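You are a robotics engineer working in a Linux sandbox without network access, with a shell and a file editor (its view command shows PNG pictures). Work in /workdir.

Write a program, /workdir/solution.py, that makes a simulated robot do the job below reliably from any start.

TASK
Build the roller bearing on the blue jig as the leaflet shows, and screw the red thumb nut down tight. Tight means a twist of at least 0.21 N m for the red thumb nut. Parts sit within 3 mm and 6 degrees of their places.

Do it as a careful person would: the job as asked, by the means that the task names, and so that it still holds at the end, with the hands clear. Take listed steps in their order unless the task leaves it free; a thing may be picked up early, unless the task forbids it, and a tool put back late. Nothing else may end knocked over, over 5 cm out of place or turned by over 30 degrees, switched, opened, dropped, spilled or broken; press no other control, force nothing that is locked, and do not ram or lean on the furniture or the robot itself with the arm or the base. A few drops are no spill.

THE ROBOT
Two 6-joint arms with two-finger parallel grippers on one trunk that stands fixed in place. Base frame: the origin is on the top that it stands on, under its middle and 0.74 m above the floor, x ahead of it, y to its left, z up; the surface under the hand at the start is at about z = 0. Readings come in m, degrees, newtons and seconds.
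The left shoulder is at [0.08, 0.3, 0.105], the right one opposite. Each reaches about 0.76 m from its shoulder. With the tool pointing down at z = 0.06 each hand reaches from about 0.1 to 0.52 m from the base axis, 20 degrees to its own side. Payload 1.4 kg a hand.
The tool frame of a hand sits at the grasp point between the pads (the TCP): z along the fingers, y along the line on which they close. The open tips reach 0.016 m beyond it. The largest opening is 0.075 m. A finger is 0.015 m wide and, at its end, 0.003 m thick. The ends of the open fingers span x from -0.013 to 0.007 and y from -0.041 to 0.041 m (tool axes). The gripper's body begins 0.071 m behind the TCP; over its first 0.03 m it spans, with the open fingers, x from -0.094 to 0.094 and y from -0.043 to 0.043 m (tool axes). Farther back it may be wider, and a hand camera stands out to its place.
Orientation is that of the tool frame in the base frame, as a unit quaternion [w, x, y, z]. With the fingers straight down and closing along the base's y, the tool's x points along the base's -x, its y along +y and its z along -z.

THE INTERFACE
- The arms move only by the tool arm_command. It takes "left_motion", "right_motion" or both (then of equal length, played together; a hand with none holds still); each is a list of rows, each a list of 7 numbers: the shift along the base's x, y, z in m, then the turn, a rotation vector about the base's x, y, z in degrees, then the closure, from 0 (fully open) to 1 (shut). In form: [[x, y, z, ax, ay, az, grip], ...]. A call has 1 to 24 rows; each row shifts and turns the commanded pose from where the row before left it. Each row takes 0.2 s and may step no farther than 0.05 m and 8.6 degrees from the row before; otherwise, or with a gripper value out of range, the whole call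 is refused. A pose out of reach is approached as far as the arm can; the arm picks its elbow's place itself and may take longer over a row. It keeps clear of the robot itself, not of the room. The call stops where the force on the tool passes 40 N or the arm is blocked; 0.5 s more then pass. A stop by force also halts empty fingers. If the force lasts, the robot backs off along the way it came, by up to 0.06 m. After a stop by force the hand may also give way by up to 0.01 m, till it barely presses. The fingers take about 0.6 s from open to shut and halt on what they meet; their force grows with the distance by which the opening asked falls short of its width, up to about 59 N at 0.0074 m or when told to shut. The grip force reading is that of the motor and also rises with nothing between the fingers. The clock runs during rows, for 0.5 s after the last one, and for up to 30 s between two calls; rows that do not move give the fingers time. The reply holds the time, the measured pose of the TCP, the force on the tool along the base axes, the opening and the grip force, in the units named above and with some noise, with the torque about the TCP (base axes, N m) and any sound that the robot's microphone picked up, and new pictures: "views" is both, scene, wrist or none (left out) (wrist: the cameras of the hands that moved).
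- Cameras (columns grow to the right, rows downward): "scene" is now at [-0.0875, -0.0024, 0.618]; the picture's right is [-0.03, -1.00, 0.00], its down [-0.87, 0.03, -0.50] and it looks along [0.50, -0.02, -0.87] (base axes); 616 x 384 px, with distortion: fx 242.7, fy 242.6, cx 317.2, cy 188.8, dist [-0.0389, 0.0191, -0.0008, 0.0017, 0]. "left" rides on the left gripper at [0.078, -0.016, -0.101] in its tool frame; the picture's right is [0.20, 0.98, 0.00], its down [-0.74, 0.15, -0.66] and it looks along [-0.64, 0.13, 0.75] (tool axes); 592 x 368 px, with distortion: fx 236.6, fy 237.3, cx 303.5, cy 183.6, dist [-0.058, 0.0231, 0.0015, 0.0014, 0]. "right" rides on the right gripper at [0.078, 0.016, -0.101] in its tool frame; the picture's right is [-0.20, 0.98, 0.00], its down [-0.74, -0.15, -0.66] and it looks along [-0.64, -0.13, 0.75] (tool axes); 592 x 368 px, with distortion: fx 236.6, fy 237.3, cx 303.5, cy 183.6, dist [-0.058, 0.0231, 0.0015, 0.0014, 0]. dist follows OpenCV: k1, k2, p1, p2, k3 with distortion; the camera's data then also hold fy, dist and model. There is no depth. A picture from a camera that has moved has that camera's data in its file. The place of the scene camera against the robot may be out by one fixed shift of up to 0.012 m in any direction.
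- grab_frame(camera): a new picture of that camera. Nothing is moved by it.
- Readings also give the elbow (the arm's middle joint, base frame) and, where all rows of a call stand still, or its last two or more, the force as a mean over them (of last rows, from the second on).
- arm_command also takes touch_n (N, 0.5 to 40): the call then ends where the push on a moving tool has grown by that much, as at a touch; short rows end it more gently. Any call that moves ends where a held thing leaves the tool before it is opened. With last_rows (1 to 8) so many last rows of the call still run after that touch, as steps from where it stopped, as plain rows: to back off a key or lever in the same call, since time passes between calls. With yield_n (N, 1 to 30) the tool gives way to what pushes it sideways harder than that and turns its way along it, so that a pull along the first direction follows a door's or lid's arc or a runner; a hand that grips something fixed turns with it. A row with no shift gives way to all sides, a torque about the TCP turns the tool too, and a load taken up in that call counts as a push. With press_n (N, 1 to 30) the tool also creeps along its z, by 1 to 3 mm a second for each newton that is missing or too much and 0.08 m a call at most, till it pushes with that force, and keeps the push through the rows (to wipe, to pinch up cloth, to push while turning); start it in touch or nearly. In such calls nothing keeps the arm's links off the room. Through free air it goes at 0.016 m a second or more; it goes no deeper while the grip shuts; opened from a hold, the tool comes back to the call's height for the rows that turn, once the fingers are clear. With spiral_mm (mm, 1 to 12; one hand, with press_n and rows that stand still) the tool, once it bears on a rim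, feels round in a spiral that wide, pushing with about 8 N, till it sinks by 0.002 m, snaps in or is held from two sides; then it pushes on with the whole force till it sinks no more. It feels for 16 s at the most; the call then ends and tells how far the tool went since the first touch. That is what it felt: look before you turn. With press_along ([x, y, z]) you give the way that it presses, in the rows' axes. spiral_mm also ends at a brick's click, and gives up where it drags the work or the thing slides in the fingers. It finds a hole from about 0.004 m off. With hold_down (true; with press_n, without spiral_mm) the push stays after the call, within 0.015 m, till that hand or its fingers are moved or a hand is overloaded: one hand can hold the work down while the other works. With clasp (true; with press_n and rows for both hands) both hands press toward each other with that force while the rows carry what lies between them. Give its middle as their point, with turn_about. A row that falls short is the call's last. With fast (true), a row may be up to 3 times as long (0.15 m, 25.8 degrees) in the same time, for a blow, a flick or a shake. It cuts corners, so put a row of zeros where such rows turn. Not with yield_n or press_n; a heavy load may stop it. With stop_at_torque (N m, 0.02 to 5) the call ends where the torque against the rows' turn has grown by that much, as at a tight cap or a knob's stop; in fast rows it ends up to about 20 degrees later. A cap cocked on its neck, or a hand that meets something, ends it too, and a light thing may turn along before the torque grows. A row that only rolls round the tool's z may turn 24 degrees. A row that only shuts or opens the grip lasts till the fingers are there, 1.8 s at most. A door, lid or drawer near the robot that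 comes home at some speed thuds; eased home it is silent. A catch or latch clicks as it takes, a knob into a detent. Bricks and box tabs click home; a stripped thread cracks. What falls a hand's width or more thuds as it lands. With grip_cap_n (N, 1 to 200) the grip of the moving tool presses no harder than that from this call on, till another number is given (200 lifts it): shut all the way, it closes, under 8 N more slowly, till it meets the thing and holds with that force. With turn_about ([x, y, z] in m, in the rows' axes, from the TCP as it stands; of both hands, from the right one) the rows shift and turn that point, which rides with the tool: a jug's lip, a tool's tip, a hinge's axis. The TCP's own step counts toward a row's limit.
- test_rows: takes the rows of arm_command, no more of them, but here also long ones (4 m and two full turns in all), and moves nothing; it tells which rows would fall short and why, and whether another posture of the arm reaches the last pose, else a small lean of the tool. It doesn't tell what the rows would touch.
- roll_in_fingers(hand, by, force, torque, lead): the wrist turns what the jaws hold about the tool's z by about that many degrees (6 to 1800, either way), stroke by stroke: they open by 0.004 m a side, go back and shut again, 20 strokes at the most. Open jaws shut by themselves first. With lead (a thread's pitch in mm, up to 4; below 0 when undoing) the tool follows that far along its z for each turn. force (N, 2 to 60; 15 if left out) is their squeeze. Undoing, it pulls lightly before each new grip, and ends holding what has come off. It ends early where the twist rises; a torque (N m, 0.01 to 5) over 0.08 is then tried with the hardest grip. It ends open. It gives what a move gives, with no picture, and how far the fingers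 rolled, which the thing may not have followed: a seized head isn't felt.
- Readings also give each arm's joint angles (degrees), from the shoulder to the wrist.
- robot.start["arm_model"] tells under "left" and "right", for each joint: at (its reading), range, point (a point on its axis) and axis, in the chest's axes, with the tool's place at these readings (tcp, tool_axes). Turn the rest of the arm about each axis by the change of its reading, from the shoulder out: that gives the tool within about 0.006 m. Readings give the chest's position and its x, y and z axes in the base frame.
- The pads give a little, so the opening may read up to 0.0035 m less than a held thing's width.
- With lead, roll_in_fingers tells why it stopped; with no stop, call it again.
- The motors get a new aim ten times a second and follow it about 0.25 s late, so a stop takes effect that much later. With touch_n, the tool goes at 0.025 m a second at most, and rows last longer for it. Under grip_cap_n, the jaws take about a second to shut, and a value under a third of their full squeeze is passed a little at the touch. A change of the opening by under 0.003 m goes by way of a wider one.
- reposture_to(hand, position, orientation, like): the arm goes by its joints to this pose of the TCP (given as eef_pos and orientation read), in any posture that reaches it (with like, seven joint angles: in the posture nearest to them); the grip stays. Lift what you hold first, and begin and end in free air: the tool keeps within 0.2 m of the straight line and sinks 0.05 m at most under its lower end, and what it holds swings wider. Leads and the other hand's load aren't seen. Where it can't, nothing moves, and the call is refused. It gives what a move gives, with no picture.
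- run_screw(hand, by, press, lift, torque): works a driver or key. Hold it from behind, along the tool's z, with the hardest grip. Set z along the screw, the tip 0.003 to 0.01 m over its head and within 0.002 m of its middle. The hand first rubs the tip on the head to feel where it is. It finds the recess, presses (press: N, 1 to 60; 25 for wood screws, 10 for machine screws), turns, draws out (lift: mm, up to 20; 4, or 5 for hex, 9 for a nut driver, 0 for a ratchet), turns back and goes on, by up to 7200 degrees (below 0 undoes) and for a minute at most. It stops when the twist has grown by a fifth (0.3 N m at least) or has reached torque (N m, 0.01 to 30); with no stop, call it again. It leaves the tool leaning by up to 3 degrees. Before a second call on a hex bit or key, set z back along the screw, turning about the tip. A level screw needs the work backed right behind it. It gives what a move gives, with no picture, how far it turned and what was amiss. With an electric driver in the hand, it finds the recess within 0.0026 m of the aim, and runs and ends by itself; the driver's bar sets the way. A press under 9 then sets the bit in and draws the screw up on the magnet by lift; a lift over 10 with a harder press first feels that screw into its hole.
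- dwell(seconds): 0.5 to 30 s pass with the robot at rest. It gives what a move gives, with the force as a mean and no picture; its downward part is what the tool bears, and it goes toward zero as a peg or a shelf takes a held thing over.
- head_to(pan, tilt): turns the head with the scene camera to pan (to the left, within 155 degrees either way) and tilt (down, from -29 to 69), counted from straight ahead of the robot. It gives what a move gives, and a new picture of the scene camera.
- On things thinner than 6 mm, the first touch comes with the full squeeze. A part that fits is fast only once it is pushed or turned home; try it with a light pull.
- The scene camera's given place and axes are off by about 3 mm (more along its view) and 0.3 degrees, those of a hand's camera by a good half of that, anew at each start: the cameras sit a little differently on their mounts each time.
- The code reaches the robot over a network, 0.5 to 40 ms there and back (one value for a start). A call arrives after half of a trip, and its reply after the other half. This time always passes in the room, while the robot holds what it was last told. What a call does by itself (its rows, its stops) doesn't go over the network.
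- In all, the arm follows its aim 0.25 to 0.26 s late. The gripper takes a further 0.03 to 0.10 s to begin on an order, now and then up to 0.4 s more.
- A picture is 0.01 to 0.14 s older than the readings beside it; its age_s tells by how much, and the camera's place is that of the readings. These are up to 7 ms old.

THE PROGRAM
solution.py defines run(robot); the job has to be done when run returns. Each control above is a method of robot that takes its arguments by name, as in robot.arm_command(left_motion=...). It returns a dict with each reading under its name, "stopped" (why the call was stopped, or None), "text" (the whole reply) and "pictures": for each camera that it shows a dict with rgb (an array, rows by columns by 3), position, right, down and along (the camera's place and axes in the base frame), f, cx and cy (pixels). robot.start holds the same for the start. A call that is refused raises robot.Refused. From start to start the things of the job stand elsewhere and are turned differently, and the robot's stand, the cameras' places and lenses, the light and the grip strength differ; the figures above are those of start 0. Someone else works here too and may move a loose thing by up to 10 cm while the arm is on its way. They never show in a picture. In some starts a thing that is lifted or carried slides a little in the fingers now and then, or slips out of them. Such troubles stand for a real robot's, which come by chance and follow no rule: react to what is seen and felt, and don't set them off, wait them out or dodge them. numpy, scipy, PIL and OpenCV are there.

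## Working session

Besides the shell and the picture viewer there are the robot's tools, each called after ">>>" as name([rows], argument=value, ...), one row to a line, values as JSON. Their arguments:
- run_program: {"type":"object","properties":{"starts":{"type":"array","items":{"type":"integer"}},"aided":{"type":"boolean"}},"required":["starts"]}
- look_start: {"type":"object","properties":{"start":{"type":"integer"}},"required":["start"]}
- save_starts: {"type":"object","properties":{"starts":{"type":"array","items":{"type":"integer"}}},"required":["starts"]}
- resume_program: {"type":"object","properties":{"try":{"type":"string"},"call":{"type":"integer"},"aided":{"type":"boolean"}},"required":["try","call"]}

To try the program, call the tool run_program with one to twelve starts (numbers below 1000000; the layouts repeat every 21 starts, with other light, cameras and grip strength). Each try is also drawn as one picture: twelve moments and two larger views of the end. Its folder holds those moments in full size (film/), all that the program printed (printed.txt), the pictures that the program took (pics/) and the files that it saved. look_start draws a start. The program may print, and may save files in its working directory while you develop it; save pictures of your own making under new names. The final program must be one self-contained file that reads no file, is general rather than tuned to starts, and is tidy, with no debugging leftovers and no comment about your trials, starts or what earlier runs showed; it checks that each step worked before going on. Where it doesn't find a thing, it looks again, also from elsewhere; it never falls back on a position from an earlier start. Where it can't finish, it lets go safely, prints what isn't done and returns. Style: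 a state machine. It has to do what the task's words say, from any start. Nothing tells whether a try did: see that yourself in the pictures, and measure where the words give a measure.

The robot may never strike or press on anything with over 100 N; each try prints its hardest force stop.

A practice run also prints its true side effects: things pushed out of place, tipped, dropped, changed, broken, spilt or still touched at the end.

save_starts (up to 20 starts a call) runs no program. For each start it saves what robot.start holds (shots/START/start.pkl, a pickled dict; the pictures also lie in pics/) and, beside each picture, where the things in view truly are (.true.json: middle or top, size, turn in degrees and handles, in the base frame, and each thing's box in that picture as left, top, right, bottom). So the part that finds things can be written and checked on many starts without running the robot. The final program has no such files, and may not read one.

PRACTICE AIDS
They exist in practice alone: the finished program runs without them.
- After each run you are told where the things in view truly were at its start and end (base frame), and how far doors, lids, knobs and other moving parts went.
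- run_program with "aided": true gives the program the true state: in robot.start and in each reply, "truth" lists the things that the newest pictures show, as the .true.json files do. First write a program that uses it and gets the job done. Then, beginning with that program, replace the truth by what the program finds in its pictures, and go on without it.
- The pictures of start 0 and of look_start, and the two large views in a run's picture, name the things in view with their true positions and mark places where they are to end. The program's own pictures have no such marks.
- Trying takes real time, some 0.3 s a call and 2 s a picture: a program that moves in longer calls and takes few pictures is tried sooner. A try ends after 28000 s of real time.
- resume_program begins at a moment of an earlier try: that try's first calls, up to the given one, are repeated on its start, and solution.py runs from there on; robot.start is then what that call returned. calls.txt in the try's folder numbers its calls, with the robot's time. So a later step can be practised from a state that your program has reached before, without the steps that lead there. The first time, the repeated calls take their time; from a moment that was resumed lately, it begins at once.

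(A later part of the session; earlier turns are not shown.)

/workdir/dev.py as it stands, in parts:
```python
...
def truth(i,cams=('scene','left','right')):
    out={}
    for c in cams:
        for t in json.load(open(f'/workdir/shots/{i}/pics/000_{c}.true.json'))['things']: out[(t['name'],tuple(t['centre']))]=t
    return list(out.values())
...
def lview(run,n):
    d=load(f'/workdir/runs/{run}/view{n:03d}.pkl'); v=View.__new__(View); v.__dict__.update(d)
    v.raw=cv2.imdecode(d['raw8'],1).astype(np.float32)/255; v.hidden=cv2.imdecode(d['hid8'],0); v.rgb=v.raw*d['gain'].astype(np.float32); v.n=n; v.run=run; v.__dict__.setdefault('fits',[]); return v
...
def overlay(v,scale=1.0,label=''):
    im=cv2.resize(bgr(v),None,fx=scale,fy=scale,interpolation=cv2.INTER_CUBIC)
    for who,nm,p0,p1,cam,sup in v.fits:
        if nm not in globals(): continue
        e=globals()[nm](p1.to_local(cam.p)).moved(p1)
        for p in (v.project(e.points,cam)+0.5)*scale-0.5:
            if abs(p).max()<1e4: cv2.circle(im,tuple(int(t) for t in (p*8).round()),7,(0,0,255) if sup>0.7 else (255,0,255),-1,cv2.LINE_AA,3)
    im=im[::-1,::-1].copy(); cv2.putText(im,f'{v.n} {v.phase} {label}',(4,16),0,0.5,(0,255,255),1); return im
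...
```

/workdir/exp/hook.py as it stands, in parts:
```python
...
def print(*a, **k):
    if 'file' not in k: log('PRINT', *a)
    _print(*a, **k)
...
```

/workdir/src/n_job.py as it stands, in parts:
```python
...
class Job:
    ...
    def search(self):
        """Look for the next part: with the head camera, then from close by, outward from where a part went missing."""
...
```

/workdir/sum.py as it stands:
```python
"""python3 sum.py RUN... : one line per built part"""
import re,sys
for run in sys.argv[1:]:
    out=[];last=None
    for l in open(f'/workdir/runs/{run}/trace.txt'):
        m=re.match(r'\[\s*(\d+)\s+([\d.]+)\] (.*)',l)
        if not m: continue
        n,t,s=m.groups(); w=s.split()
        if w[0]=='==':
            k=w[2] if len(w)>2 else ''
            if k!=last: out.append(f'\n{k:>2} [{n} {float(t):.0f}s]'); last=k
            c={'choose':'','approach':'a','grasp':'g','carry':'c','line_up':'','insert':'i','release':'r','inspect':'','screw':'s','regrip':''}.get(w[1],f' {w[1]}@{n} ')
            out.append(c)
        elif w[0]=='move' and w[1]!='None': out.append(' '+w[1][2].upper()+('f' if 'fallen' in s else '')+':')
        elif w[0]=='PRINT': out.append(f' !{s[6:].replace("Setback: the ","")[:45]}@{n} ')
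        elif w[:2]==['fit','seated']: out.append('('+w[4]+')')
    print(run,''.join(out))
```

```bash
cd /workdir; python3 sum.py 040_start148; grep -n "STOP" runs/040_start148/trace.txt; awk -F'[][]' '$2+0>=26 && $2+0<=50' runs/040_start148/trace.txt | cut -c1-230 | head -120
```

```text
040_start148 
   [0 0s] begin@0 
 0 [0 0s] survey@0  L:agcir(0.92)
 1 [28 92s] L:agc !left arm stopped: stopped in row 12 (left han@40  recover@40 (0.54) press@42  search@45  survey@45  search@49  search@51  search@52  search@53  search@54  search@55  search@56  search@57  search@58  search@59  search@60  search@61  search@62  search@63  search@64  search@65  search@66  search@67  search@68  search@69  search@70  search@81  search@82  search@83  search@84  search@85  search@86  search@87  search@88  search@89  search@90  search@91  search@95  survey@95  search@100  search@102  search@103  search@104  search@105  search@106  search@107  search@108  search@109  search@110  search@111  search@112  search@113  search@114  search@115  search@116  search@117  search@118  search@119  search@120  search@121  search@125  search@126  search@127  search@128  search@129  search@130  search@131  search@132  search@133  search@134  search@138  give_up@138  !Not done: cage, roller, roller, roller, rolle@141 
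150:[ 40  114.4]     arm_command left 13 p [344.4 101.9 113.5] w 0.0 F [0.7, -1.0, 0.4] T 0.01 STOP stopped in row 12 (left hand): the held thing left the tool; the commanded pose is now the measured one 5.4s
[ 26   87.1]     arm_command left 10 p [320.2 118.6  72.8] w 57.2 F [0.6, -0.3, -2.1] T 0.0 2.8s
[ 26   87.1]       miss [ 0.1   0.13 -0.46  0.14 -0.02 -0.01] mm [ 1.62 -0.52  1.11]
[ 27   89.2]     arm_command left 8 p [319.6 117.5  38.9] w 57.2 F [0.6, -0.6, -0.3] T -0.04 2.4s
[ 27   89.2]       miss [-0.02 -0.32 -0.17 -0.09  0.03  0.06] mm [ 1.38 -0.89  2.18]
[ 27   89.2] == release 0
[ 28   91.8]     arm_command left 9 p [318.7 119.8 107.7] w 63.3 F [0.6, 1.0, -1.1] T -0.02 3.5s
[ 28   91.8]       miss [-0.08  0.2   0.19  0.18  0.14 -0.03] mm [-1.32  0.82 -1.6 ]
[ 28   91.8] == inspect 0
[ 28   91.8]       fit sight tray_shape sup 1.00 n 243 d [-0.15 -0.19 -0.65] [ 0.05  0.01 -0.19]
[ 28   91.8]       fit sight jig_shape sup 0.90 n 123 d [ 0.33 -0.08 -0.47] [ 0.07 -0.19 -0.12]
[ 28   91.8]       look bias [-0.18  0.17  0.2 ] [-0.02  0.05  0.07]
[ 28   91.8]       fit seated inner_ring_shape sup 0.92 n 47 d [-0.63  0.02  0.01] [-0.01 -0.03 -0.  ]
[ 28   91.8] == choose 1
[ 28   91.8]    built [('inn', array([-0.63,  0.02]), 0.0)] jig [322.19 119.92   0.  ] 0.2
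[ 28   91.8]    move ('left', 'cage', array([352.99, 316.12,   0.  ]), 'pitch 0', 'cost 0.29', 'q', array([ 3.57, 21.09,  0.53, 68.6 , -0.02, -1.05]), 'direct', True) cpu 1.5
[ 28   91.8] == approach 1
[ 29   96.0]     arm_command left 9 p [374.3 321.4  75.2] w 75.4 F [-1.1, -0.5, -1.4] T 0.02 3.8s
[ 29   96.0]       miss [-0.01 -0.84  1.44 -0.39  0.44 -0.12] mm [-4.94  0.86 -1.08]
[ 29   96.0]       fit sight jig_shape sup 1.00 n 24 d [-0.58 -0.39 -0.09] [0.32 0.36 0.04]
[ 29   96.0]       look bias [ 0.  0. -0.] [ 0. -0.  0.]
[ 29   96.0] == grasp 1
[ 30  100.3]     arm_command left 11 p [376.4 317.1  24.1] w 75.4 F [-1.1, -0.5, 0.2] T 0.01 2.7s
[ 30  100.3]       miss [ 0.02 -0.27 -0.01  0.25 -0.06  0.04] mm [-0.56 -0.06  1.64]
[ 30  100.3]       swung [ 0.23 -0.27  0.14] part-goal [-0.8  -0.5   1.42] q [ 3.31 23.03 10.09 56.98 -0.21 -0.8 ]
[ 31  101.5]     arm_command left 3 p [376.3 317.3  24.1] w 75.4 F [0.1, -0.5, 0.9] T -0.04 0.9s
[ 32  102.6]     arm_command left 3 p [376.4 317.8  24.2] w 75.4 F [1.2, -0.1, 0.3] T 0.0 1.5s
[ 33  103.7]     arm_command left 3 p [376.2 317.5  24.1] w 75.4 F [0.2, 0.0, -0.7] T -0.01 0.9s
[ 34  104.9]     arm_command left 3 p [376.2 317.5  24.1] w 75.4 F [0.6, 0.0, 0.9] T 0.01 1.0s
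[ 35  106.0]     arm_command left 3 p [376.  317.3  24.2] w 75.4 F [0.3, -0.3, 1.1] T -0.03 0.9s
[ 36  107.1]     arm_command left 3 p [374.7 317.5  20.4] w 75.4 F [-0.4, 0.2, -0.5] T -0.01 0.9s
[ 37  108.3]     arm_command left 3 p [374.8 317.6  20.7] w 75.4 F [0.0, 0.1, -1.1] T -0.01 1.7s
[ 38  109.4]     arm_command left 3 p [375.  318.5  20.6] w 75.4 F [-1.4, -0.9, -0.2] T -0.02 1.0s
[ 38  109.4]       trim miss [ 0.53  0.31 -0.14]
[ 39  110.8]     arm_command left 1 p [375.5 318.5  20.5] w 62.6 F [-0.8, 1.6, -0.5] T 0.0 2.9s
[ 39  110.8]       fit sight jig_shape sup 1.00 n 16 d [ 0.48  0.84 -0.32] [ 0.33  0.23 -0.21]
[ 39  110.8]       look bias [ 0.  0. -0.] [-0. -0.  0.]
[ 39  110.8]       fit measure_held cage_shape sup 0.08 n 19 d [ 0.25  0.01 -0.37] [ 0.   -0.    0.45]
[ 39  110.8]       fit measure_held cage_shape sup 0.89 n 210 d [-5.9  -0.56  1.39] [ 0.01 -0.04  0.54]
[ 39  110.8]       fit measure_held cage_shape sup 0.87 n 211 d [-5.87 -0.57 -1.61] [ 0.06 -0.03  0.66]
[ 39  110.8]       fit measure_held cage_shape sup 0.87 n 206 d [-5.88 -0.55  4.36] [ 0.02 -0.04  0.57]
[ 39  110.8]       fit measure_held cage_shape sup 0.89 n 210 d [-5.89 -0.56  7.34] [ 0.02 -0.02  0.59]
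[ 39  110.8]       fit measure_held cage_shape sup 0.89 n 210 d [-5.89 -0.55 10.3 ] [ 0.02 -0.03  0.58]
[ 39  110.8]       held True [31.5   0.15 22.23] [  0.76  -0.03 -57.29] vs plan [ 4.44  0.43 -3.63]
[ 39  110.8] == carry 1
[ 40  114.4]     arm_command left 13 p [344.4 101.9 113.5] w 0.0 F [0.7, -1.0, 0.4] T 0.01 STOP stopped in row 12 (left hand): the held thing left the tool; the commanded pose is now the measured one 5.4s
[ 40  114.4] PRINT Setback: the left arm stopped: stopped in row 12 (left hand): the held thing left the tool; the commanded pose is now the measured one
[ 40  114.4] == recover 1
[ 41  115.2]     reposture_to left 0 p [344.  101.7 113.5] w 0.0 F [0.1, 0.0, 0.7] T 0.0 0.8s
[ 42  116.9]     arm_command left 5 p [342.9 102.3 114.7] w 6.2 F [-0.2, 0.3, 0.0] T -0.01 3.2s
[ 42  116.9]       miss [-0.03 -0.01  0.06  0.28  0.06  0.01] mm [-1.15  0.8   0.1 ]
[ 42  116.9] == inspect 1
[ 42  116.9]       fit sight tray_shape sup 1.00 n 243 d [ 1.7   0.68 -0.21] [-0.07  0.09  0.19]
[ 42  116.9]       fit sight jig_shape sup 0.93 n 101 d [ 0.8   0.94 -0.14] [0.23 0.13 0.13]
[ 42  116.9]       look bias [-0.58 -0.65  0.13] [-0.09  0.04 -0.09]
[ 42  116.9]       fit watch_built inner_ring_shape sup 0.76 n 41 d [0.18 0.48 0.05] [-0.01 -0.02  0.  ]
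[ 42  116.9]       fit seated cage_shape sup 0.54 n 150 d [0.6  2.35 0.05] [-0.   -0.01 -5.  ]
[ 42  116.9] == press 1
[ 43  121.6]     arm_command left 4 p [359.7 131.5 106. ] w 0.0 F [1.0, 0.0, -0.1] T -0.04 4.7s
[ 43  121.6]       miss [ 0.15  0.11  0.12  0.15  0.11 -0.18] mm [-0.44  1.51 -0.92]
[ 43  121.6]       fit sight tray_shape sup 0.98 n 180 d [-0.42 -0.61 -0.06] [-0.09  0.13 -0.13]
[ 43  121.6]       fit sight jig_shape sup 0.97 n 105 d [-0.25 -0.16  0.02] [ 0.    0.1  -0.16]
[ 43  121.6]       look bias [ 0.02  0.09 -0.  ] [ 0.   -0.    0.06]
[ 44  124.7]     arm_command left 12 p [358.1 127.9  40.4] w 0.0 F [1.0, 0.4, 0.5] T 0.01 2.9s
[ 44  124.7]       miss [ 0.09 -0.04 -0.07 -0.02  0.    0.14] mm [0.77 0.32 0.45]
[ 45  126.6]     arm_command left 7 p [357.7 128.6 105.2] w 0.0 F [0.3, 0.0, -1.1] T 0.0 1.9s
[ 45  126.6]       miss [-0.04  0.07  0.67 -0.5  -0.01 -0.05] mm [-0.7   0.03 -3.22]
[ 45  126.6] == choose 1
[ 45  126.6]    built [('inn', array([-0.45,  0.5 ]), 0.0)] jig [322.51 119.91   0.  ] 0.2
[ 45  126.6]    move None cpu 1.0
[ 45  126.6] == search 1
[ 45  126.6] == survey 1
[ 46  132.2]     arm_command left 18 p [  4.  572.9 150.6] w 74.9 F [-1.4, 1.9, 0.8] T 0.03 4.2s
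[ 46  132.2]       miss [ 0.74 -0.07 -0.06  0.36  0.98  0.37] mm [-6.37 -2.6   0.58]
[ 47  133.7]     head_to {'pan': 0, 'tilt': 62}
[ 48  135.3]     head_to {'pan': 45, 'tilt': 62}
[ 49  137.3]     head_to {'pan': -45, 'tilt': 62}
[ 49  137.3]       fit sight tray_shape sup 0.98 n 260 d [3.23 2.04 7.53] [-0.19 -0.33 -0.09]
[ 49  137.3]       fit sight jig_shape sup 0.93 n 137 d [3.94 2.83 5.76] [ 0.49 -0.68  0.12]
[ 49  137.3]       fit sight tray_shape sup 1.00 n 264 d [3.46 2.91 6.18] [ 0.06 -0.68  0.05]
[ 49  137.3]       fit sight jig_shape sup 0.97 n 146 d [0.88 3.32 9.82] [-0.34 -0.22  0.13]
[ 49  137.3]       fit sight tray_shape sup 1.00 n 264 d [2.84 0.56 6.83] [-0.24 -0.55  0.12]
[ 49  137.3]       fit sight jig_shape sup 0.94 n 139 d [1.84 0.89 6.29] [ 0.2  -0.43  0.2 ]
[ 49  137.3] == choose 1 [('out', 375, 475), ('cla', 449, 68), ('thu', 476, -191), ('ang', 222, 384), ('rol', 232, 46), ('rol', 301, 16), ('rol', 203, -23), ('rol', 161, -31), ('rol', 111, 1), ('rol', 245, -232), ('rol', 407, -216
[ 49  137.3]    built [('inn', array([-0.45,  0.5 ]), 0.0)] jig [322.13 119.81   0.  ] 0.2
[ 49  137.3]    move None cpu 1.0
[ 49  137.3] == search 1
[ 50  147.1]     reposture_to left 0 p [  3.5 572.3 149.7] w 74.9 F [-0.3, 0.6, 0.0] T -0.04 7.1s
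```

View /workdir/runs/040_start148/film.png

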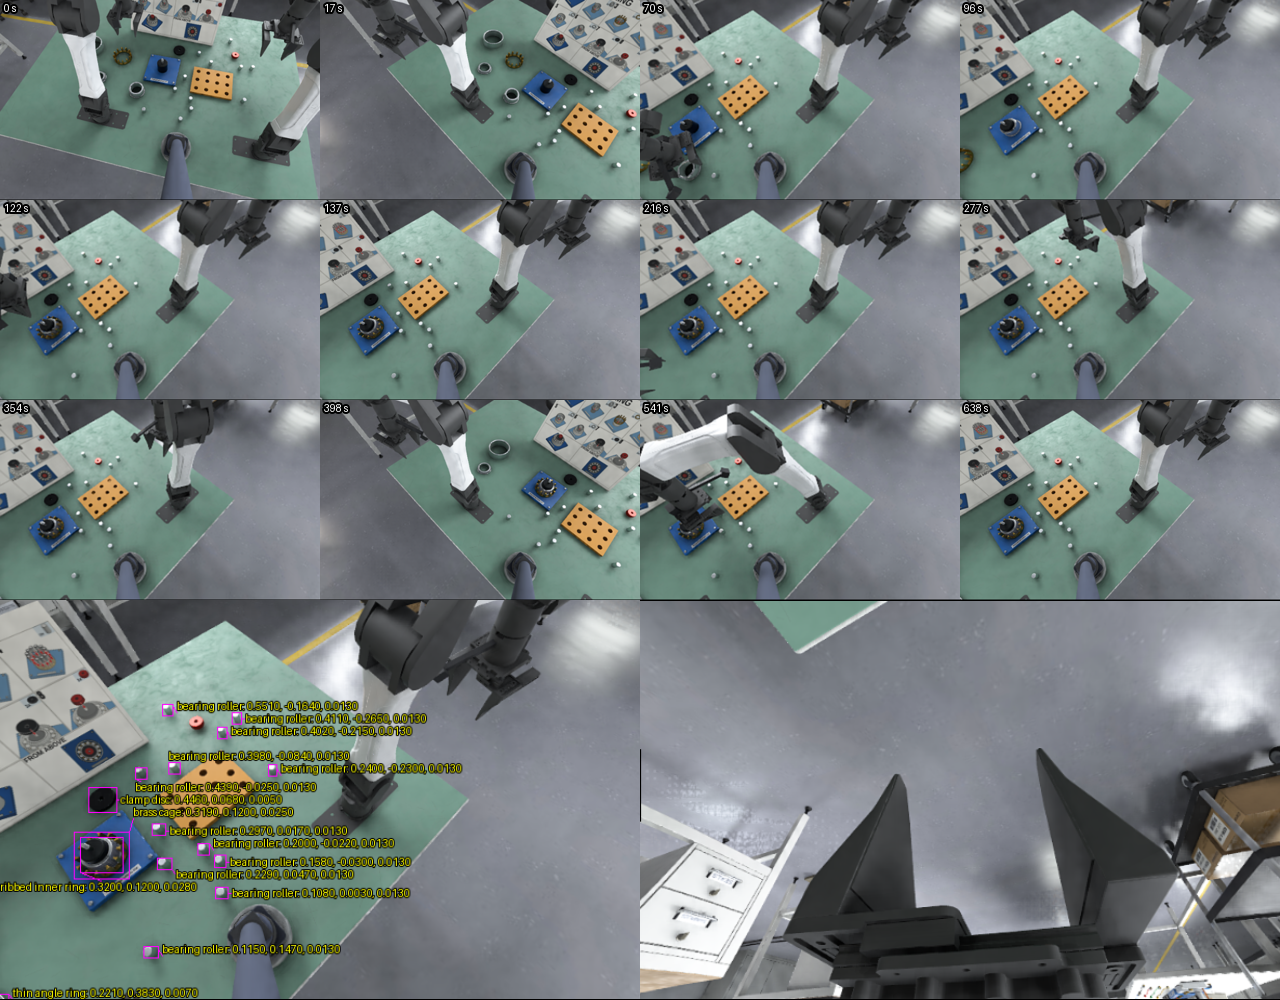

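```bash
cd /workdir && cat > exp/q20.py <<'E'
import sys,re,glob
names=['inner','cage']+['roller']*12+['outer','angle','disc','nut','-']
tot={}
for run in sys.argv[1:]:
    L=open(f'/workdir/runs/{run}/trace.txt').read().split('\n'); nb=0; st=''
    for i,l in enumerate(L):
        m=re.search(r'== (\w+) (\d+)',l)
        if m:
            st,nb=m[1],int(m[2])
            if st in('carry','set_down'): tot[names[nb]]=tot.get(names[nb],0)+1
        if 'PRINT Setback' in l and ('left the tool' in l or 'slipped out' in l):
            j=i
            while 'arm_command' not in L[j]: j-=1
            p=re.search(r'p \[(.*?)\]',L[j])[1]
            jig=[x for x in L[:i] if ' jig [' in x]; jig=re.search(r'jig \[(.*?)\]',jig[-1])[1] if jig else ''
            d=((float(p.split()[0])-float(jig.split()[0]))**2+(float(p.split()[1])-float(jig.split()[1]))**2)**.5 if jig else -1
            nxt=[re.search(r'== (\w+)',x)[1][:4] for x in L[i:] if '==' in x][:9]
            print(run,names[nb],st,l[:12],'from jig %.0f z %s'%(d,p.split()[2]),' '.join(nxt))
print(tot)
E
python3 exp/q20.py $(ls runs | grep -E '^(034|035|037|038|039|040)')
```

```text
034_start110 roller carry [ 97  237.4] from jig 36 z 129.7 reco insp pres choo appr gras carr line inse
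034_start110 outer carry [295  689.7] from jig 259 z 136.6 reco choo appr gras carr line inse rele insp
034_start112 inner carry [149  589.0] from jig -1 z 108.5 reco choo sear choo sear choo sear choo sear
035_start112 cage carry [ 43  137.4] from jig 106 z 131.5 reco choo appr gras carr line inse rele insp
037_start106 roller carry [212  563.4] from jig 194 z 119.9 reco choo appr gras carr line inse rele insp
037_start106 nut set_down [322  799.5] from jig 171 z 75.8 reco choo appr gras carr line inse line inse
037_start112 inner carry [ 20   95.7] from jig -1 z 137.6 reco choo sear surv choo appr gras carr line
037_start124 disc carry [330  754.7] from jig 113 z 123.9 reco choo appr gras carr line inse line inse
038_start113 outer set_down [ 54  231.5] from jig 105 z 297.7 reco choo sear choo sear choo sear choo appr
039_start117 cage set_down [ 34  117.2] from jig 168 z 25.6 reco choo appr gras carr line inse rele insp
039_start129 cage carry [ 51  133.8] from jig 43 z 123.1 reco insp pres choo sear surv choo appr gras
039_start129 roller carry [131  325.6] from jig 37 z 117.7 reco insp pres choo appr gras carr line inse
039_start8 roller set_down [210  597.9] from jig 374 z 88.1 reco choo appr gras set_ choo appr gras set_
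040_start134 roller carry [235  560.5] from jig 35 z 119.7 reco insp pres choo appr gras carr line inse
040_start141 roller set_down [184  449.7] from jig 214 z 86.2 reco choo appr gras set_ choo appr gras carr
040_start141 disc carry [373 1008.8] from jig 107 z 122.1 reco choo appr gras carr line inse rele insp
040_start144 angle carry [327  788.2] from jig 205 z 114.8 reco choo appr gras carr reco choo sear choo
040_start144 angle carry [334  803.2] from jig 132 z 117.1 reco choo sear choo sear choo sear choo sear
040_start146 roller carry [244  556.8] from jig 179 z 129.7 reco choo sear surv choo sear choo sear choo
040_start148 cage carry [ 40  114.4] from jig 29 z 113.5 reco insp pres choo sear surv choo sear choo
040_start8 inner carry [ 42  158.3] from jig -1 z 94.6 reco choo appr gras carr line inse rele insp
{'inner': 57, 'cage': 63, 'roller': 671, 'outer': 64, 'angle': 50, 'disc': 55, 'nut': 55}
```

```bash
cd /workdir && python3 - <<'E'
from dev import *
v=lview('040_start148',42)
T=v.truth['things'] if isinstance(v.truth,dict) else v.truth
for t in T[:6]: print(t)
cv2.imwrite('v/a.png',overlay(v,2.0))
E
cat src/c_fit.py; sed -n 80,233p src/d_shapes.py
```

```text
{'name': 'bearing roller', 'centre': [0.2, -0.022, 0.013], 'size': [0.015, 0.015, 0.025], 'yaw': 37.0, 'tilt': 0, 'foot_top_z': [0.0, 0.025]}
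{'name': 'bearing roller', 'centre': [0.229, 0.047, 0.013], 'size': [0.015, 0.015, 0.025], 'yaw': 94.0, 'tilt': 0, 'foot_top_z': [0.0, 0.025]}
{'name': 'bearing roller', 'centre': [0.439, -0.025, 0.013], 'size': [0.015, 0.015, 0.025], 'yaw': 6.0, 'tilt': 0, 'foot_top_z': [0.0, 0.025]}
{'name': 'bearing roller', 'centre': [0.551, -0.164, 0.013], 'size': [0.015, 0.015, 0.025], 'yaw': 70.0, 'tilt': 0, 'foot_top_z': [0.0, 0.025]}
{'name': 'bearing roller', 'centre': [0.398, -0.084, 0.013], 'size': [0.015, 0.015, 0.025], 'yaw': 27.0, 'tilt': 0, 'foot_top_z': [0.0, 0.025]}
{'name': 'bearing roller', 'centre': [0.108, 0.003, 0.013], 'size': [0.015, 0.015, 0.025], 'yaw': 28.0, 'tilt': 0, 'foot_top_z': [0.0, 0.025]}


# --------------------------------------------------------------------------
# Fitting outlines to pictures
# --------------------------------------------------------------------------


class Outline:
    """Edge points of a body, the way along the edge and out of it at each, and a
    cue: the colour weights by which the inside should exceed the outside, or
    zeros if any change of colour will do."""

    def __init__(self, points, along, out, cue):
        self.points = np.asarray(points, float).reshape(-1, 3)
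        self.along, self.out, self.cue = (np.broadcast_to(a, self.points.shape) for a in (along, out, cue))

    def fields(self):
        return self.points, self.along, self.out, self.cue

    def __add__(self, other):
        return joined([self, other])

    def __getitem__(self, keep):
        return Outline(*(a[keep] for a in self.fields()))

    def __len__(self):
        return len(self.points)

    def cued(self, cue):
        return Outline(self.points, self.along, self.out, cue)

    def moved(self, pose):
        return Outline(pose.to_world(self.points), self.along @ pose.R.T, self.out @ pose.R.T, self.cue)


def joined(outlines):
    return Outline(*(np.vstack(parts) for parts in zip(*(outline.fields() for outline in outlines))))


def circle_edge(radius, z, cue, count, bore=False, start=0.0, span=2 * np.pi):
    a = start + (np.arange(count) + 0.5) * span / count
    out = np.c_[np.cos(a), np.sin(a), 0 * a]
    return Outline(out * radius + UP * z, np.cross(UP, out), -out if bore else out, cue)


def line_edge(a, b, out, cue, count):
    a, b = np.array(a, float), np.array(b, float)
    return Outline(a + np.outer((np.arange(count) + 0.5) / count, b - a), unit(b - a), np.array(out, float), cue)


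def behind(points, eye, tube, margin=0.0):
    """Which points a tube (bore, radius, foot, top) about the z axis hides from the eye."""
    bore, radius, foot, top = tube
    d = eye - points
    dz = np.where(np.abs(d[:, 2]) < 1e-9, 1e-9, d[:, 2])
    ends = np.sort(np.c_[foot - margin - points[:, 2], top + margin - points[:, 2]] / dz[:, None], axis=1).clip(0, 1)
    nearest = -(points[:, :2] * d[:, :2]).sum(1) / ((d[:, :2] ** 2).sum(1) + 1e-12)
    steps = np.c_[ends, np.clip(nearest, ends[:, 0], ends[:, 1])]
    r = np.linalg.norm(points[:, None, :2] + steps[..., None] * d[:, None, :2], axis=2)
    return (ends[:, 1] > ends[:, 0]) & (r[:, 2] < radius + margin) & (r.max(1) > bore - margin)


def in_picture(view, edges):
    """Pixels and outward normals of edges that are given in the base frame."""
    pixels = view.project(edges.points)
    along = unit(view.project(edges.points + 1e-4 * edges.along) - pixels)
    normal = np.c_[along[:, 1], -along[:, 0]]
    out = view.project(edges.points + 1e-4 * edges.out) - pixels
    return pixels, normal * np.where((normal * out).sum(1) < 0, -1, 1)[:, None]


def contrast(step, cue):
    return np.where(cue.any(-1), (step * cue).sum(-1), 0.6 * np.linalg.norm(step, axis=-1))


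def edge_steps(view, pixels, normal, cue, reach):
    """Where along each normal the cued colour step lies, and how strong it is."""
    pitch = 0.25
    along = np.arange(-reach - 1, reach + 1.01, pitch)
    colour = view.sample(pixels[:, None] + normal[:, None] * along[None, :, None], True)
    step, along = contrast(colour[:, :-6] - colour[:, 6:], cue[:, None]), along[3:-3]
    peak = (step[:, 1:-1] >= step[:, :-2]) & (step[:, 1:-1] > step[:, 2:])
    k = (np.where(peak, step[:, 1:-1], 0) * (1 - 0.4 * (along[1:-1] / reach) ** 2)).argmax(1) + 1
    rows = np.arange(len(k))
    a, b, c = step[rows, k - 1], step[rows, k], step[rows, k + 1]
    shift = np.clip((a - c) / np.minimum(2 * (a - 2 * b + c), -1e-9), -1, 1)
    return along[k] + pitch * shift, np.where(peak[rows, k - 1], b, 0)


FAINT_STEP, CLEAR_STEP = 0.025, 0.10


def match_scores(view, edges, shifts, gap=1.2):
    """How well edges in the base frame match the picture after each of the shifts."""
    normal = in_picture(view, edges)[1] * gap
    pixels = view.project(edges.points[None] + shifts[:, None])
    step = contrast(view.sample(pixels - normal) - view.sample(pixels + normal), edges.cue)
    seen = view.shows(pixels)
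    return (np.tanh(step / CLEAR_STEP) * seen).sum(1) / np.maximum(seen.sum(1), 0.5 * len(edges))


def grid_shifts(radius, pitch, a=(1.0, 0, 0), b=(0, 1.0, 0)):
    steps = np.arange(-np.ceil(radius / pitch), np.ceil(radius / pitch) + 1) * pitch
    i, j = (g.ravel() for g in np.meshgrid(steps, steps))
    keep = np.hypot(i, j) <= radius + 0.5 * pitch
    return np.outer(i[keep], a) + np.outer(j[keep], b)


class Fit:
    """A body's pose as one picture shows it; support is the share of its visible
    edges that were found, information the weight of the twist about pivot."""

    def __init__(self, pose, support=0.0, count=0, information=None, edges=None):
        self.pose, self.support, self.count, self.information, self.edges = pose, support, count, information, edges


def fit_outline(view, shape, pose, spread, search=0.0, prior=None, pivot=None, covers=(), reaches=(3, 2, 1.5, 1.5), slack=0.0):
    """Fit shape (eye -> Outline, in the body's frame) to a view, starting at pose.

    spread holds the doubt about the prior pose (shift, then turn about pivot, in
    the base frame, or a matrix whose columns are the doubtful twists); search
    is how far to look sideways first; covers are (pose, tube) that hide edges;
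    slack is how far an edge may seem to lie from its place, as a chamfer does.
    """
    prior = prior or pose
    pivot = Pose(prior.p if pivot is None else pivot)
    spread = np.diag(spread) if np.ndim(spread) == 1 else spread

    def edges_at(body):
        edges = shape(body.to_local(view.pose.p)).moved(body)
        for frame, tube in covers:
            edges = edges[~behind(frame.to_local(edges.points), frame.to_local(view.pose.p), tube, 1.5 * MM)]
        return edges

    def body_at(twist):
        return pivot.nudged(twist) @ pivot.inv() @ prior

    edges = edges_at(pose)
    if len(edges) < 6:
        return Fit(pose)
    if search:
        pixel = np.linalg.norm(edges.points.mean(0) - view.pose.p) / view.focal[0]
        shifts = grid_shifts(search, max(pixel, search / 25))
        scores = match_scores(view, edges[::1 + len(edges) // 150], shifts)
        pose = pose.shifted(shifts[np.argmax(scores - 0.1 * (shifts ** 2).sum(1) / search ** 2)])
    x = np.linalg.lstsq(spread, pivot.twist_to(pose @ prior.inv() @ pivot), rcond=1e-6)[0]
    for reach in reaches:
        body = body_at(spread @ x)
        edges = edges_at(body)
        if len(edges) >= 6:
            pixels, normal = in_picture(view, edges)
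            seen = view.shows(pixels)
            edges, pixels, normal = edges[seen], pixels[seen], normal[seen]
        if len(edges) < 6:
            return Fit(pose)
        offset, strength = edge_steps(view, pixels, normal, edges.cue, reach)
        trust = np.clip((strength - FAINT_STEP) / (CLEAR_STEP - FAINT_STEP), 0, 1)
        lever = edges.points - (pivot.p + (spread @ x)[:3])
        pull = np.stack([((view.project(edges.points + 1e-5 * e) - pixels) * normal).sum(1) / 1e-5 for e in np.eye(3)], 1)
        slope = np.c_[pull, np.cross(lever, pull)]
        jacobian, step = slope @ spread, np.zeros(len(x))
        noise = 0.25 * np.sqrt(max(1.0, len(edges) / 30))
        for width in (reach, reach / 2, 0.5, 0.4):
            weight = trust / (1 + ((offset - jacobian @ step) / width) ** 2) / noise ** 2
            step = np.linalg.solve(jacobian.T @ (weight[:, None] * jacobian) + np.eye(len(x)),
                                   jacobian.T @ (weight * offset) - x)
        x = x + step
    found = (strength > FAINT_STEP) & (np.abs(offset - jacobian @ step) < np.maximum(0.8, slack * np.linalg.norm(pull, axis=1)))
    return Fit(body_at(spread @ x), float(found.mean()), int(found.sum()),
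               slope.T @ (weight[:, None] * slope), edges)
    left, right = np.array([0, LEAFLET_HALF, 0]), np.array([0, -LEAFLET_HALF, 0])
    return np.array([left, right, right + rise, left + rise, left + [LEAFLET_DEPTH, 0, 0], right + [LEAFLET_DEPTH, 0, 0]])


def leaflet_shape(eye):
    left, right, top_right, top_left = leaflet_corners()[:4]
    return (line_edge(left, right, (-1, 0, 0), PAPER, 40)
            + line_edge(right, (right + top_right) / 2, (0, -1, 0), PAPER, 12)
            + line_edge(left, (left + top_left) / 2, (0, 1, 0), PAPER, 12))


def finger_shape(opening):
    edges = []
    for s in (1, -1):
        def at(x, y, z):
            return np.array([x * MM, s * (opening / 2 + y * MM), z * MM])
        edges += [line_edge(at(-8.8, 0, 12), at(-24.5, 0, -8), (0, -s, 0), DARK, 14),
                  line_edge(at(6.33, 3.36, 10), at(6.33, 6.55, -8), (0, s, 0), DARK, 14),
                  line_edge(at(5.58, 0.8, 16), at(5.58, 1.8, 16), UP, DARK, 3)]
    return joined(edges)


FINGER_SECTIONS = np.array([(16.5, -3, 6, 2.5), (11, -10, 6.5, 3.3), (-12, -28, 7, 7), (-52, -52, 9, 24), (-71, -62, 9, 24)]) * MM


def finger_blocks(opening):
    """The corners of the convex pieces of both fingers, in the tool's frame."""
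    return [np.array([(x, s * (opening / 2 + y), z) for z, x0, x1, thick in FINGER_SECTIONS[k:k + 2]
                      for x in (x0, x1) for y in (0, thick)])
            for s in (1, -1) for k in range(len(FINGER_SECTIONS) - 1)]


def block(x, y, z):
    return np.array([(a, b, c) for a in x for b in y for c in z], float)


HAND_BODY = block((-0.094, 0.012), (-0.066, 0.066), (-0.13, -0.066))


def in_cage(points):
    r = np.hypot(points[..., 0], points[..., 1])
    turn = wrap(np.arctan2(points[..., 1], points[..., 0]), POCKET_STEP)
    in_pocket = r * r + PITCH_RADIUS ** 2 - 2 * r * PITCH_RADIUS * np.cos(turn) < POCKET_RADIUS ** 2
    return (r > CAGE_BASE[0]) & (r < CAGE_BASE[1]) & ((points[..., 2] <= CAGE_BASE[3]) | ~in_pocket)


def prong_corner(radius, sign):
    """A corner of the prong that stands on the x axis."""
    pocket = np.arccos((radius ** 2 + PITCH_RADIUS ** 2 - POCKET_RADIUS ** 2) / (2 * radius * PITCH_RADIUS))
    return radius * heading(sign * (POCKET_STEP / 2 - pocket))


def cage_shape(eye):
    """The cage's outline against what lies behind it; a pocket lies on its x axis."""
    bore, radius, _, floor = CAGE_BASE
    top = UP * CAGE_TOP
    edges = [near_half(radius, 0.0, BRASS, 40, eye), near_half(radius, floor, BRASS, 40, eye, far=True),
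             near_half(bore, floor, BRASS, 40, eye, bore=True)]
    for k in range(POCKETS):
        frame = Pose(R=rot_z((k + 0.5) * POCKET_STEP))
        corners = frame.to_world(np.array([prong_corner(r, s) for r in (bore, radius) for s in (-1, 1)]))
        aside = unit(np.cross(UP, corners.mean(0) - eye))
        for s in (-1, 1):
            corner = corners[np.argmax(corners @ aside * s)]
            edges.append(line_edge(corner + UP * (floor + 2 * MM), corner + top, aside * s, BRASS, 7))
        edges.append(line_edge(corners[0] + top, corners[1] + top, -frame.R[:, 0], BRASS, 2))
        edges.append(line_edge(corners[2] + top, corners[3] + top, frame.R[:, 0], BRASS, 4))
    edges = joined(edges)
    beside = edges.points + 1.5 * MM * edges.out
    levels = (np.linspace(0, CAGE_TOP, 19)[:, None] - beside[:, 2]) / (eye[2] - beside[:, 2])
    return edges[~in_cage(beside + levels[..., None] * (eye - beside)).any(0)]


def filled_cage_shape(pockets, eye):
    """The cage on the jig, by its foot, the tops of its prongs and those of the rollers in these pockets."""
    places = [Pose(heading(k * POCKET_STEP) * PITCH_RADIUS, rot_z(k * POCKET_STEP)) for k in range(POCKETS)]
    top = joined([circle_edge(7.8 * MM, CAGE_TOP, BRASS, 4, True, s * np.pi / 2 - 0.45, 0.9) for s in (1, -1)])
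    edges = joined([near_half(CAGE_BASE[1], 0.0, BRASS, 40, eye)] + [top.moved(place) for place in places]
                   + [circle_edge(CAGE_BASE[1], CAGE_TOP, BRASS, 3, False, (k + 0.5) * POCKET_STEP - 0.08, 0.16) for k in range(POCKETS)])
    rollers = [places[k].shifted(places[k].R[:, 0] * 0.25 * MM + UP * CAGE_BASE[3]) for k in pockets]
    for roller in rollers:
        edges = edges[~behind(roller.to_local(edges.points), roller.to_local(eye), (0.0, 7.5 * MM, 0.0, 25 * MM), 0.3 * MM)]
    return joined([edges] + [roller_shape(eye)[::2].moved(roller) for roller in rollers])


def inner_ring_shape(eye):
    flange = unhidden(near_half(32.2 * MM, 4.7 * MM, STEEL, 20, eye, span=0.7), eye, [(0, 29.3 * MM, 0, 31 * MM)])
    return flange + circle_edge(28.5 * MM, 30.7 * MM, STEEL, 48) + circle_edge(22.6 * MM, 30.3 * MM, STEEL, 40, bore=True)


def angle_ring_shape(eye):
    return near_half(32.2 * MM, 4.5 * MM, STEEL, 40, eye, span=1.3) + circle_edge(22.5 * MM, 13.5 * MM, STEEL, 40, bore=True)


def outer_ring_shape(eye):
    return circle_edge(49.5 * MM, 35.5 * MM, STEEL, 72) + circle_edge(44.4 * MM, 35 * MM, STEEL, 72, bore=True)


def ring_silhouette(sizes, eye):
    """A ring in the fingers mirrors what is around it, so its silhouette tells more than its face.

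    sizes are in mm: the radius at the top and at the foot, the height, the bore, and half its chamfers at the top and foot.
    """
    top, foot, height, bore, upper, lower = np.array(sizes) * MM
    through = near_half(bore + lower, lower, ANY, 30, eye, far=True, bore=True, span=0.6)
    return (near_half(top, height, ANY, 40, eye, far=True, span=0.9) + near_half(bore + upper, height - upper, ANY, 30, eye, bore=True)
            + near_half(foot, 0.0, ANY, 30, eye, span=0.9) + unhidden(through, eye, [(bore, top, height / 3, height)]))


def roller_shape(eye):
    return circle_edge(7.27 * MM, 24.4 * MM, STEEL, 24)


def held_roller_shape(eye):
    """In the fingers a roller mirrors them and the jig, so only its silhouette is of use."""
    return (near_half(7.55 * MM, 24.25 * MM, ANY, 16, eye, far=True, span=0.8) + flanks(7.55 * MM, 2 * MM, 20 * MM, ANY, 10, eye)
            + near_half(7.55 * MM, 0.75 * MM, ANY, 20, eye, span=0.95))


def fallen_roller_shape(eye):
    """A roller that lies along the x axis; its end faces and its underside mirror the bench."""
    radius, half = 7.5 * MM, 12 * MM
    lying = Pose(UP * radius, rot_y(np.pi / 2))
    eye = lying.to_local(eye)
    top = np.pi + wrap(np.arctan2(eye[1], eye[0]) - np.pi) / 2
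    arc = circle_edge(radius, 0.0, BRIGHT, 8, start=top - 0.9, span=1.8)
    ends = [Outline(arc.points + UP * s * half, arc.along, UP * s, BRIGHT) for s in (-1, 1)]
    return joined(ends + [flanks(radius - 0.5 * MM, -half + MM, half - MM, BRIGHT, 10, eye)]).moved(lying)


def disc_shape(eye):
    return near_half(27 * MM, 9 * MM, BLACK, 40, eye, far=True, span=1) + near_half(27 * MM, 2 * MM, BLACK, 24, eye)


def close_disc_shape(eye):
    """Over the jig anything may lie behind the disc."""
    return disc_shape(eye).cued(ANY)


def held_disc_shape(eye):
    """The middle of its foot is lost against the black post, but light shows through its hole."""
    foot, near = near_half(26.8 * MM, 0.6 * MM, ANY, 30, eye, span=0.9), np.arctan2(eye[1], eye[0]) - 0.6
    return joined([near_half(26.8 * MM, 9.4 * MM, ANY, 30, eye, far=True, span=0.8), foot[:8], foot[-8:],
                   circle_edge(4.7 * MM, 9 * MM, DARK, 6, True, near, 1.2), circle_edge(4.7 * MM, 1 * MM, DARK, 6, True, near + np.pi, 1.2)])


def nut_shape(eye):
    return (near_half(14.9 * MM, 15.9 * MM, STEEL, 30, eye, far=True, span=1) + near_half(14.9 * MM, 2.3 * MM, RED, 16, eye)
            + circle_edge(4.2 * MM, 15.9 * MM, -DARK, 14, bore=True))


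def close_nut_shape(eye):
    """Over the jig only its colour sets the nut off."""
    return nut_shape(eye).cued(RED)
```

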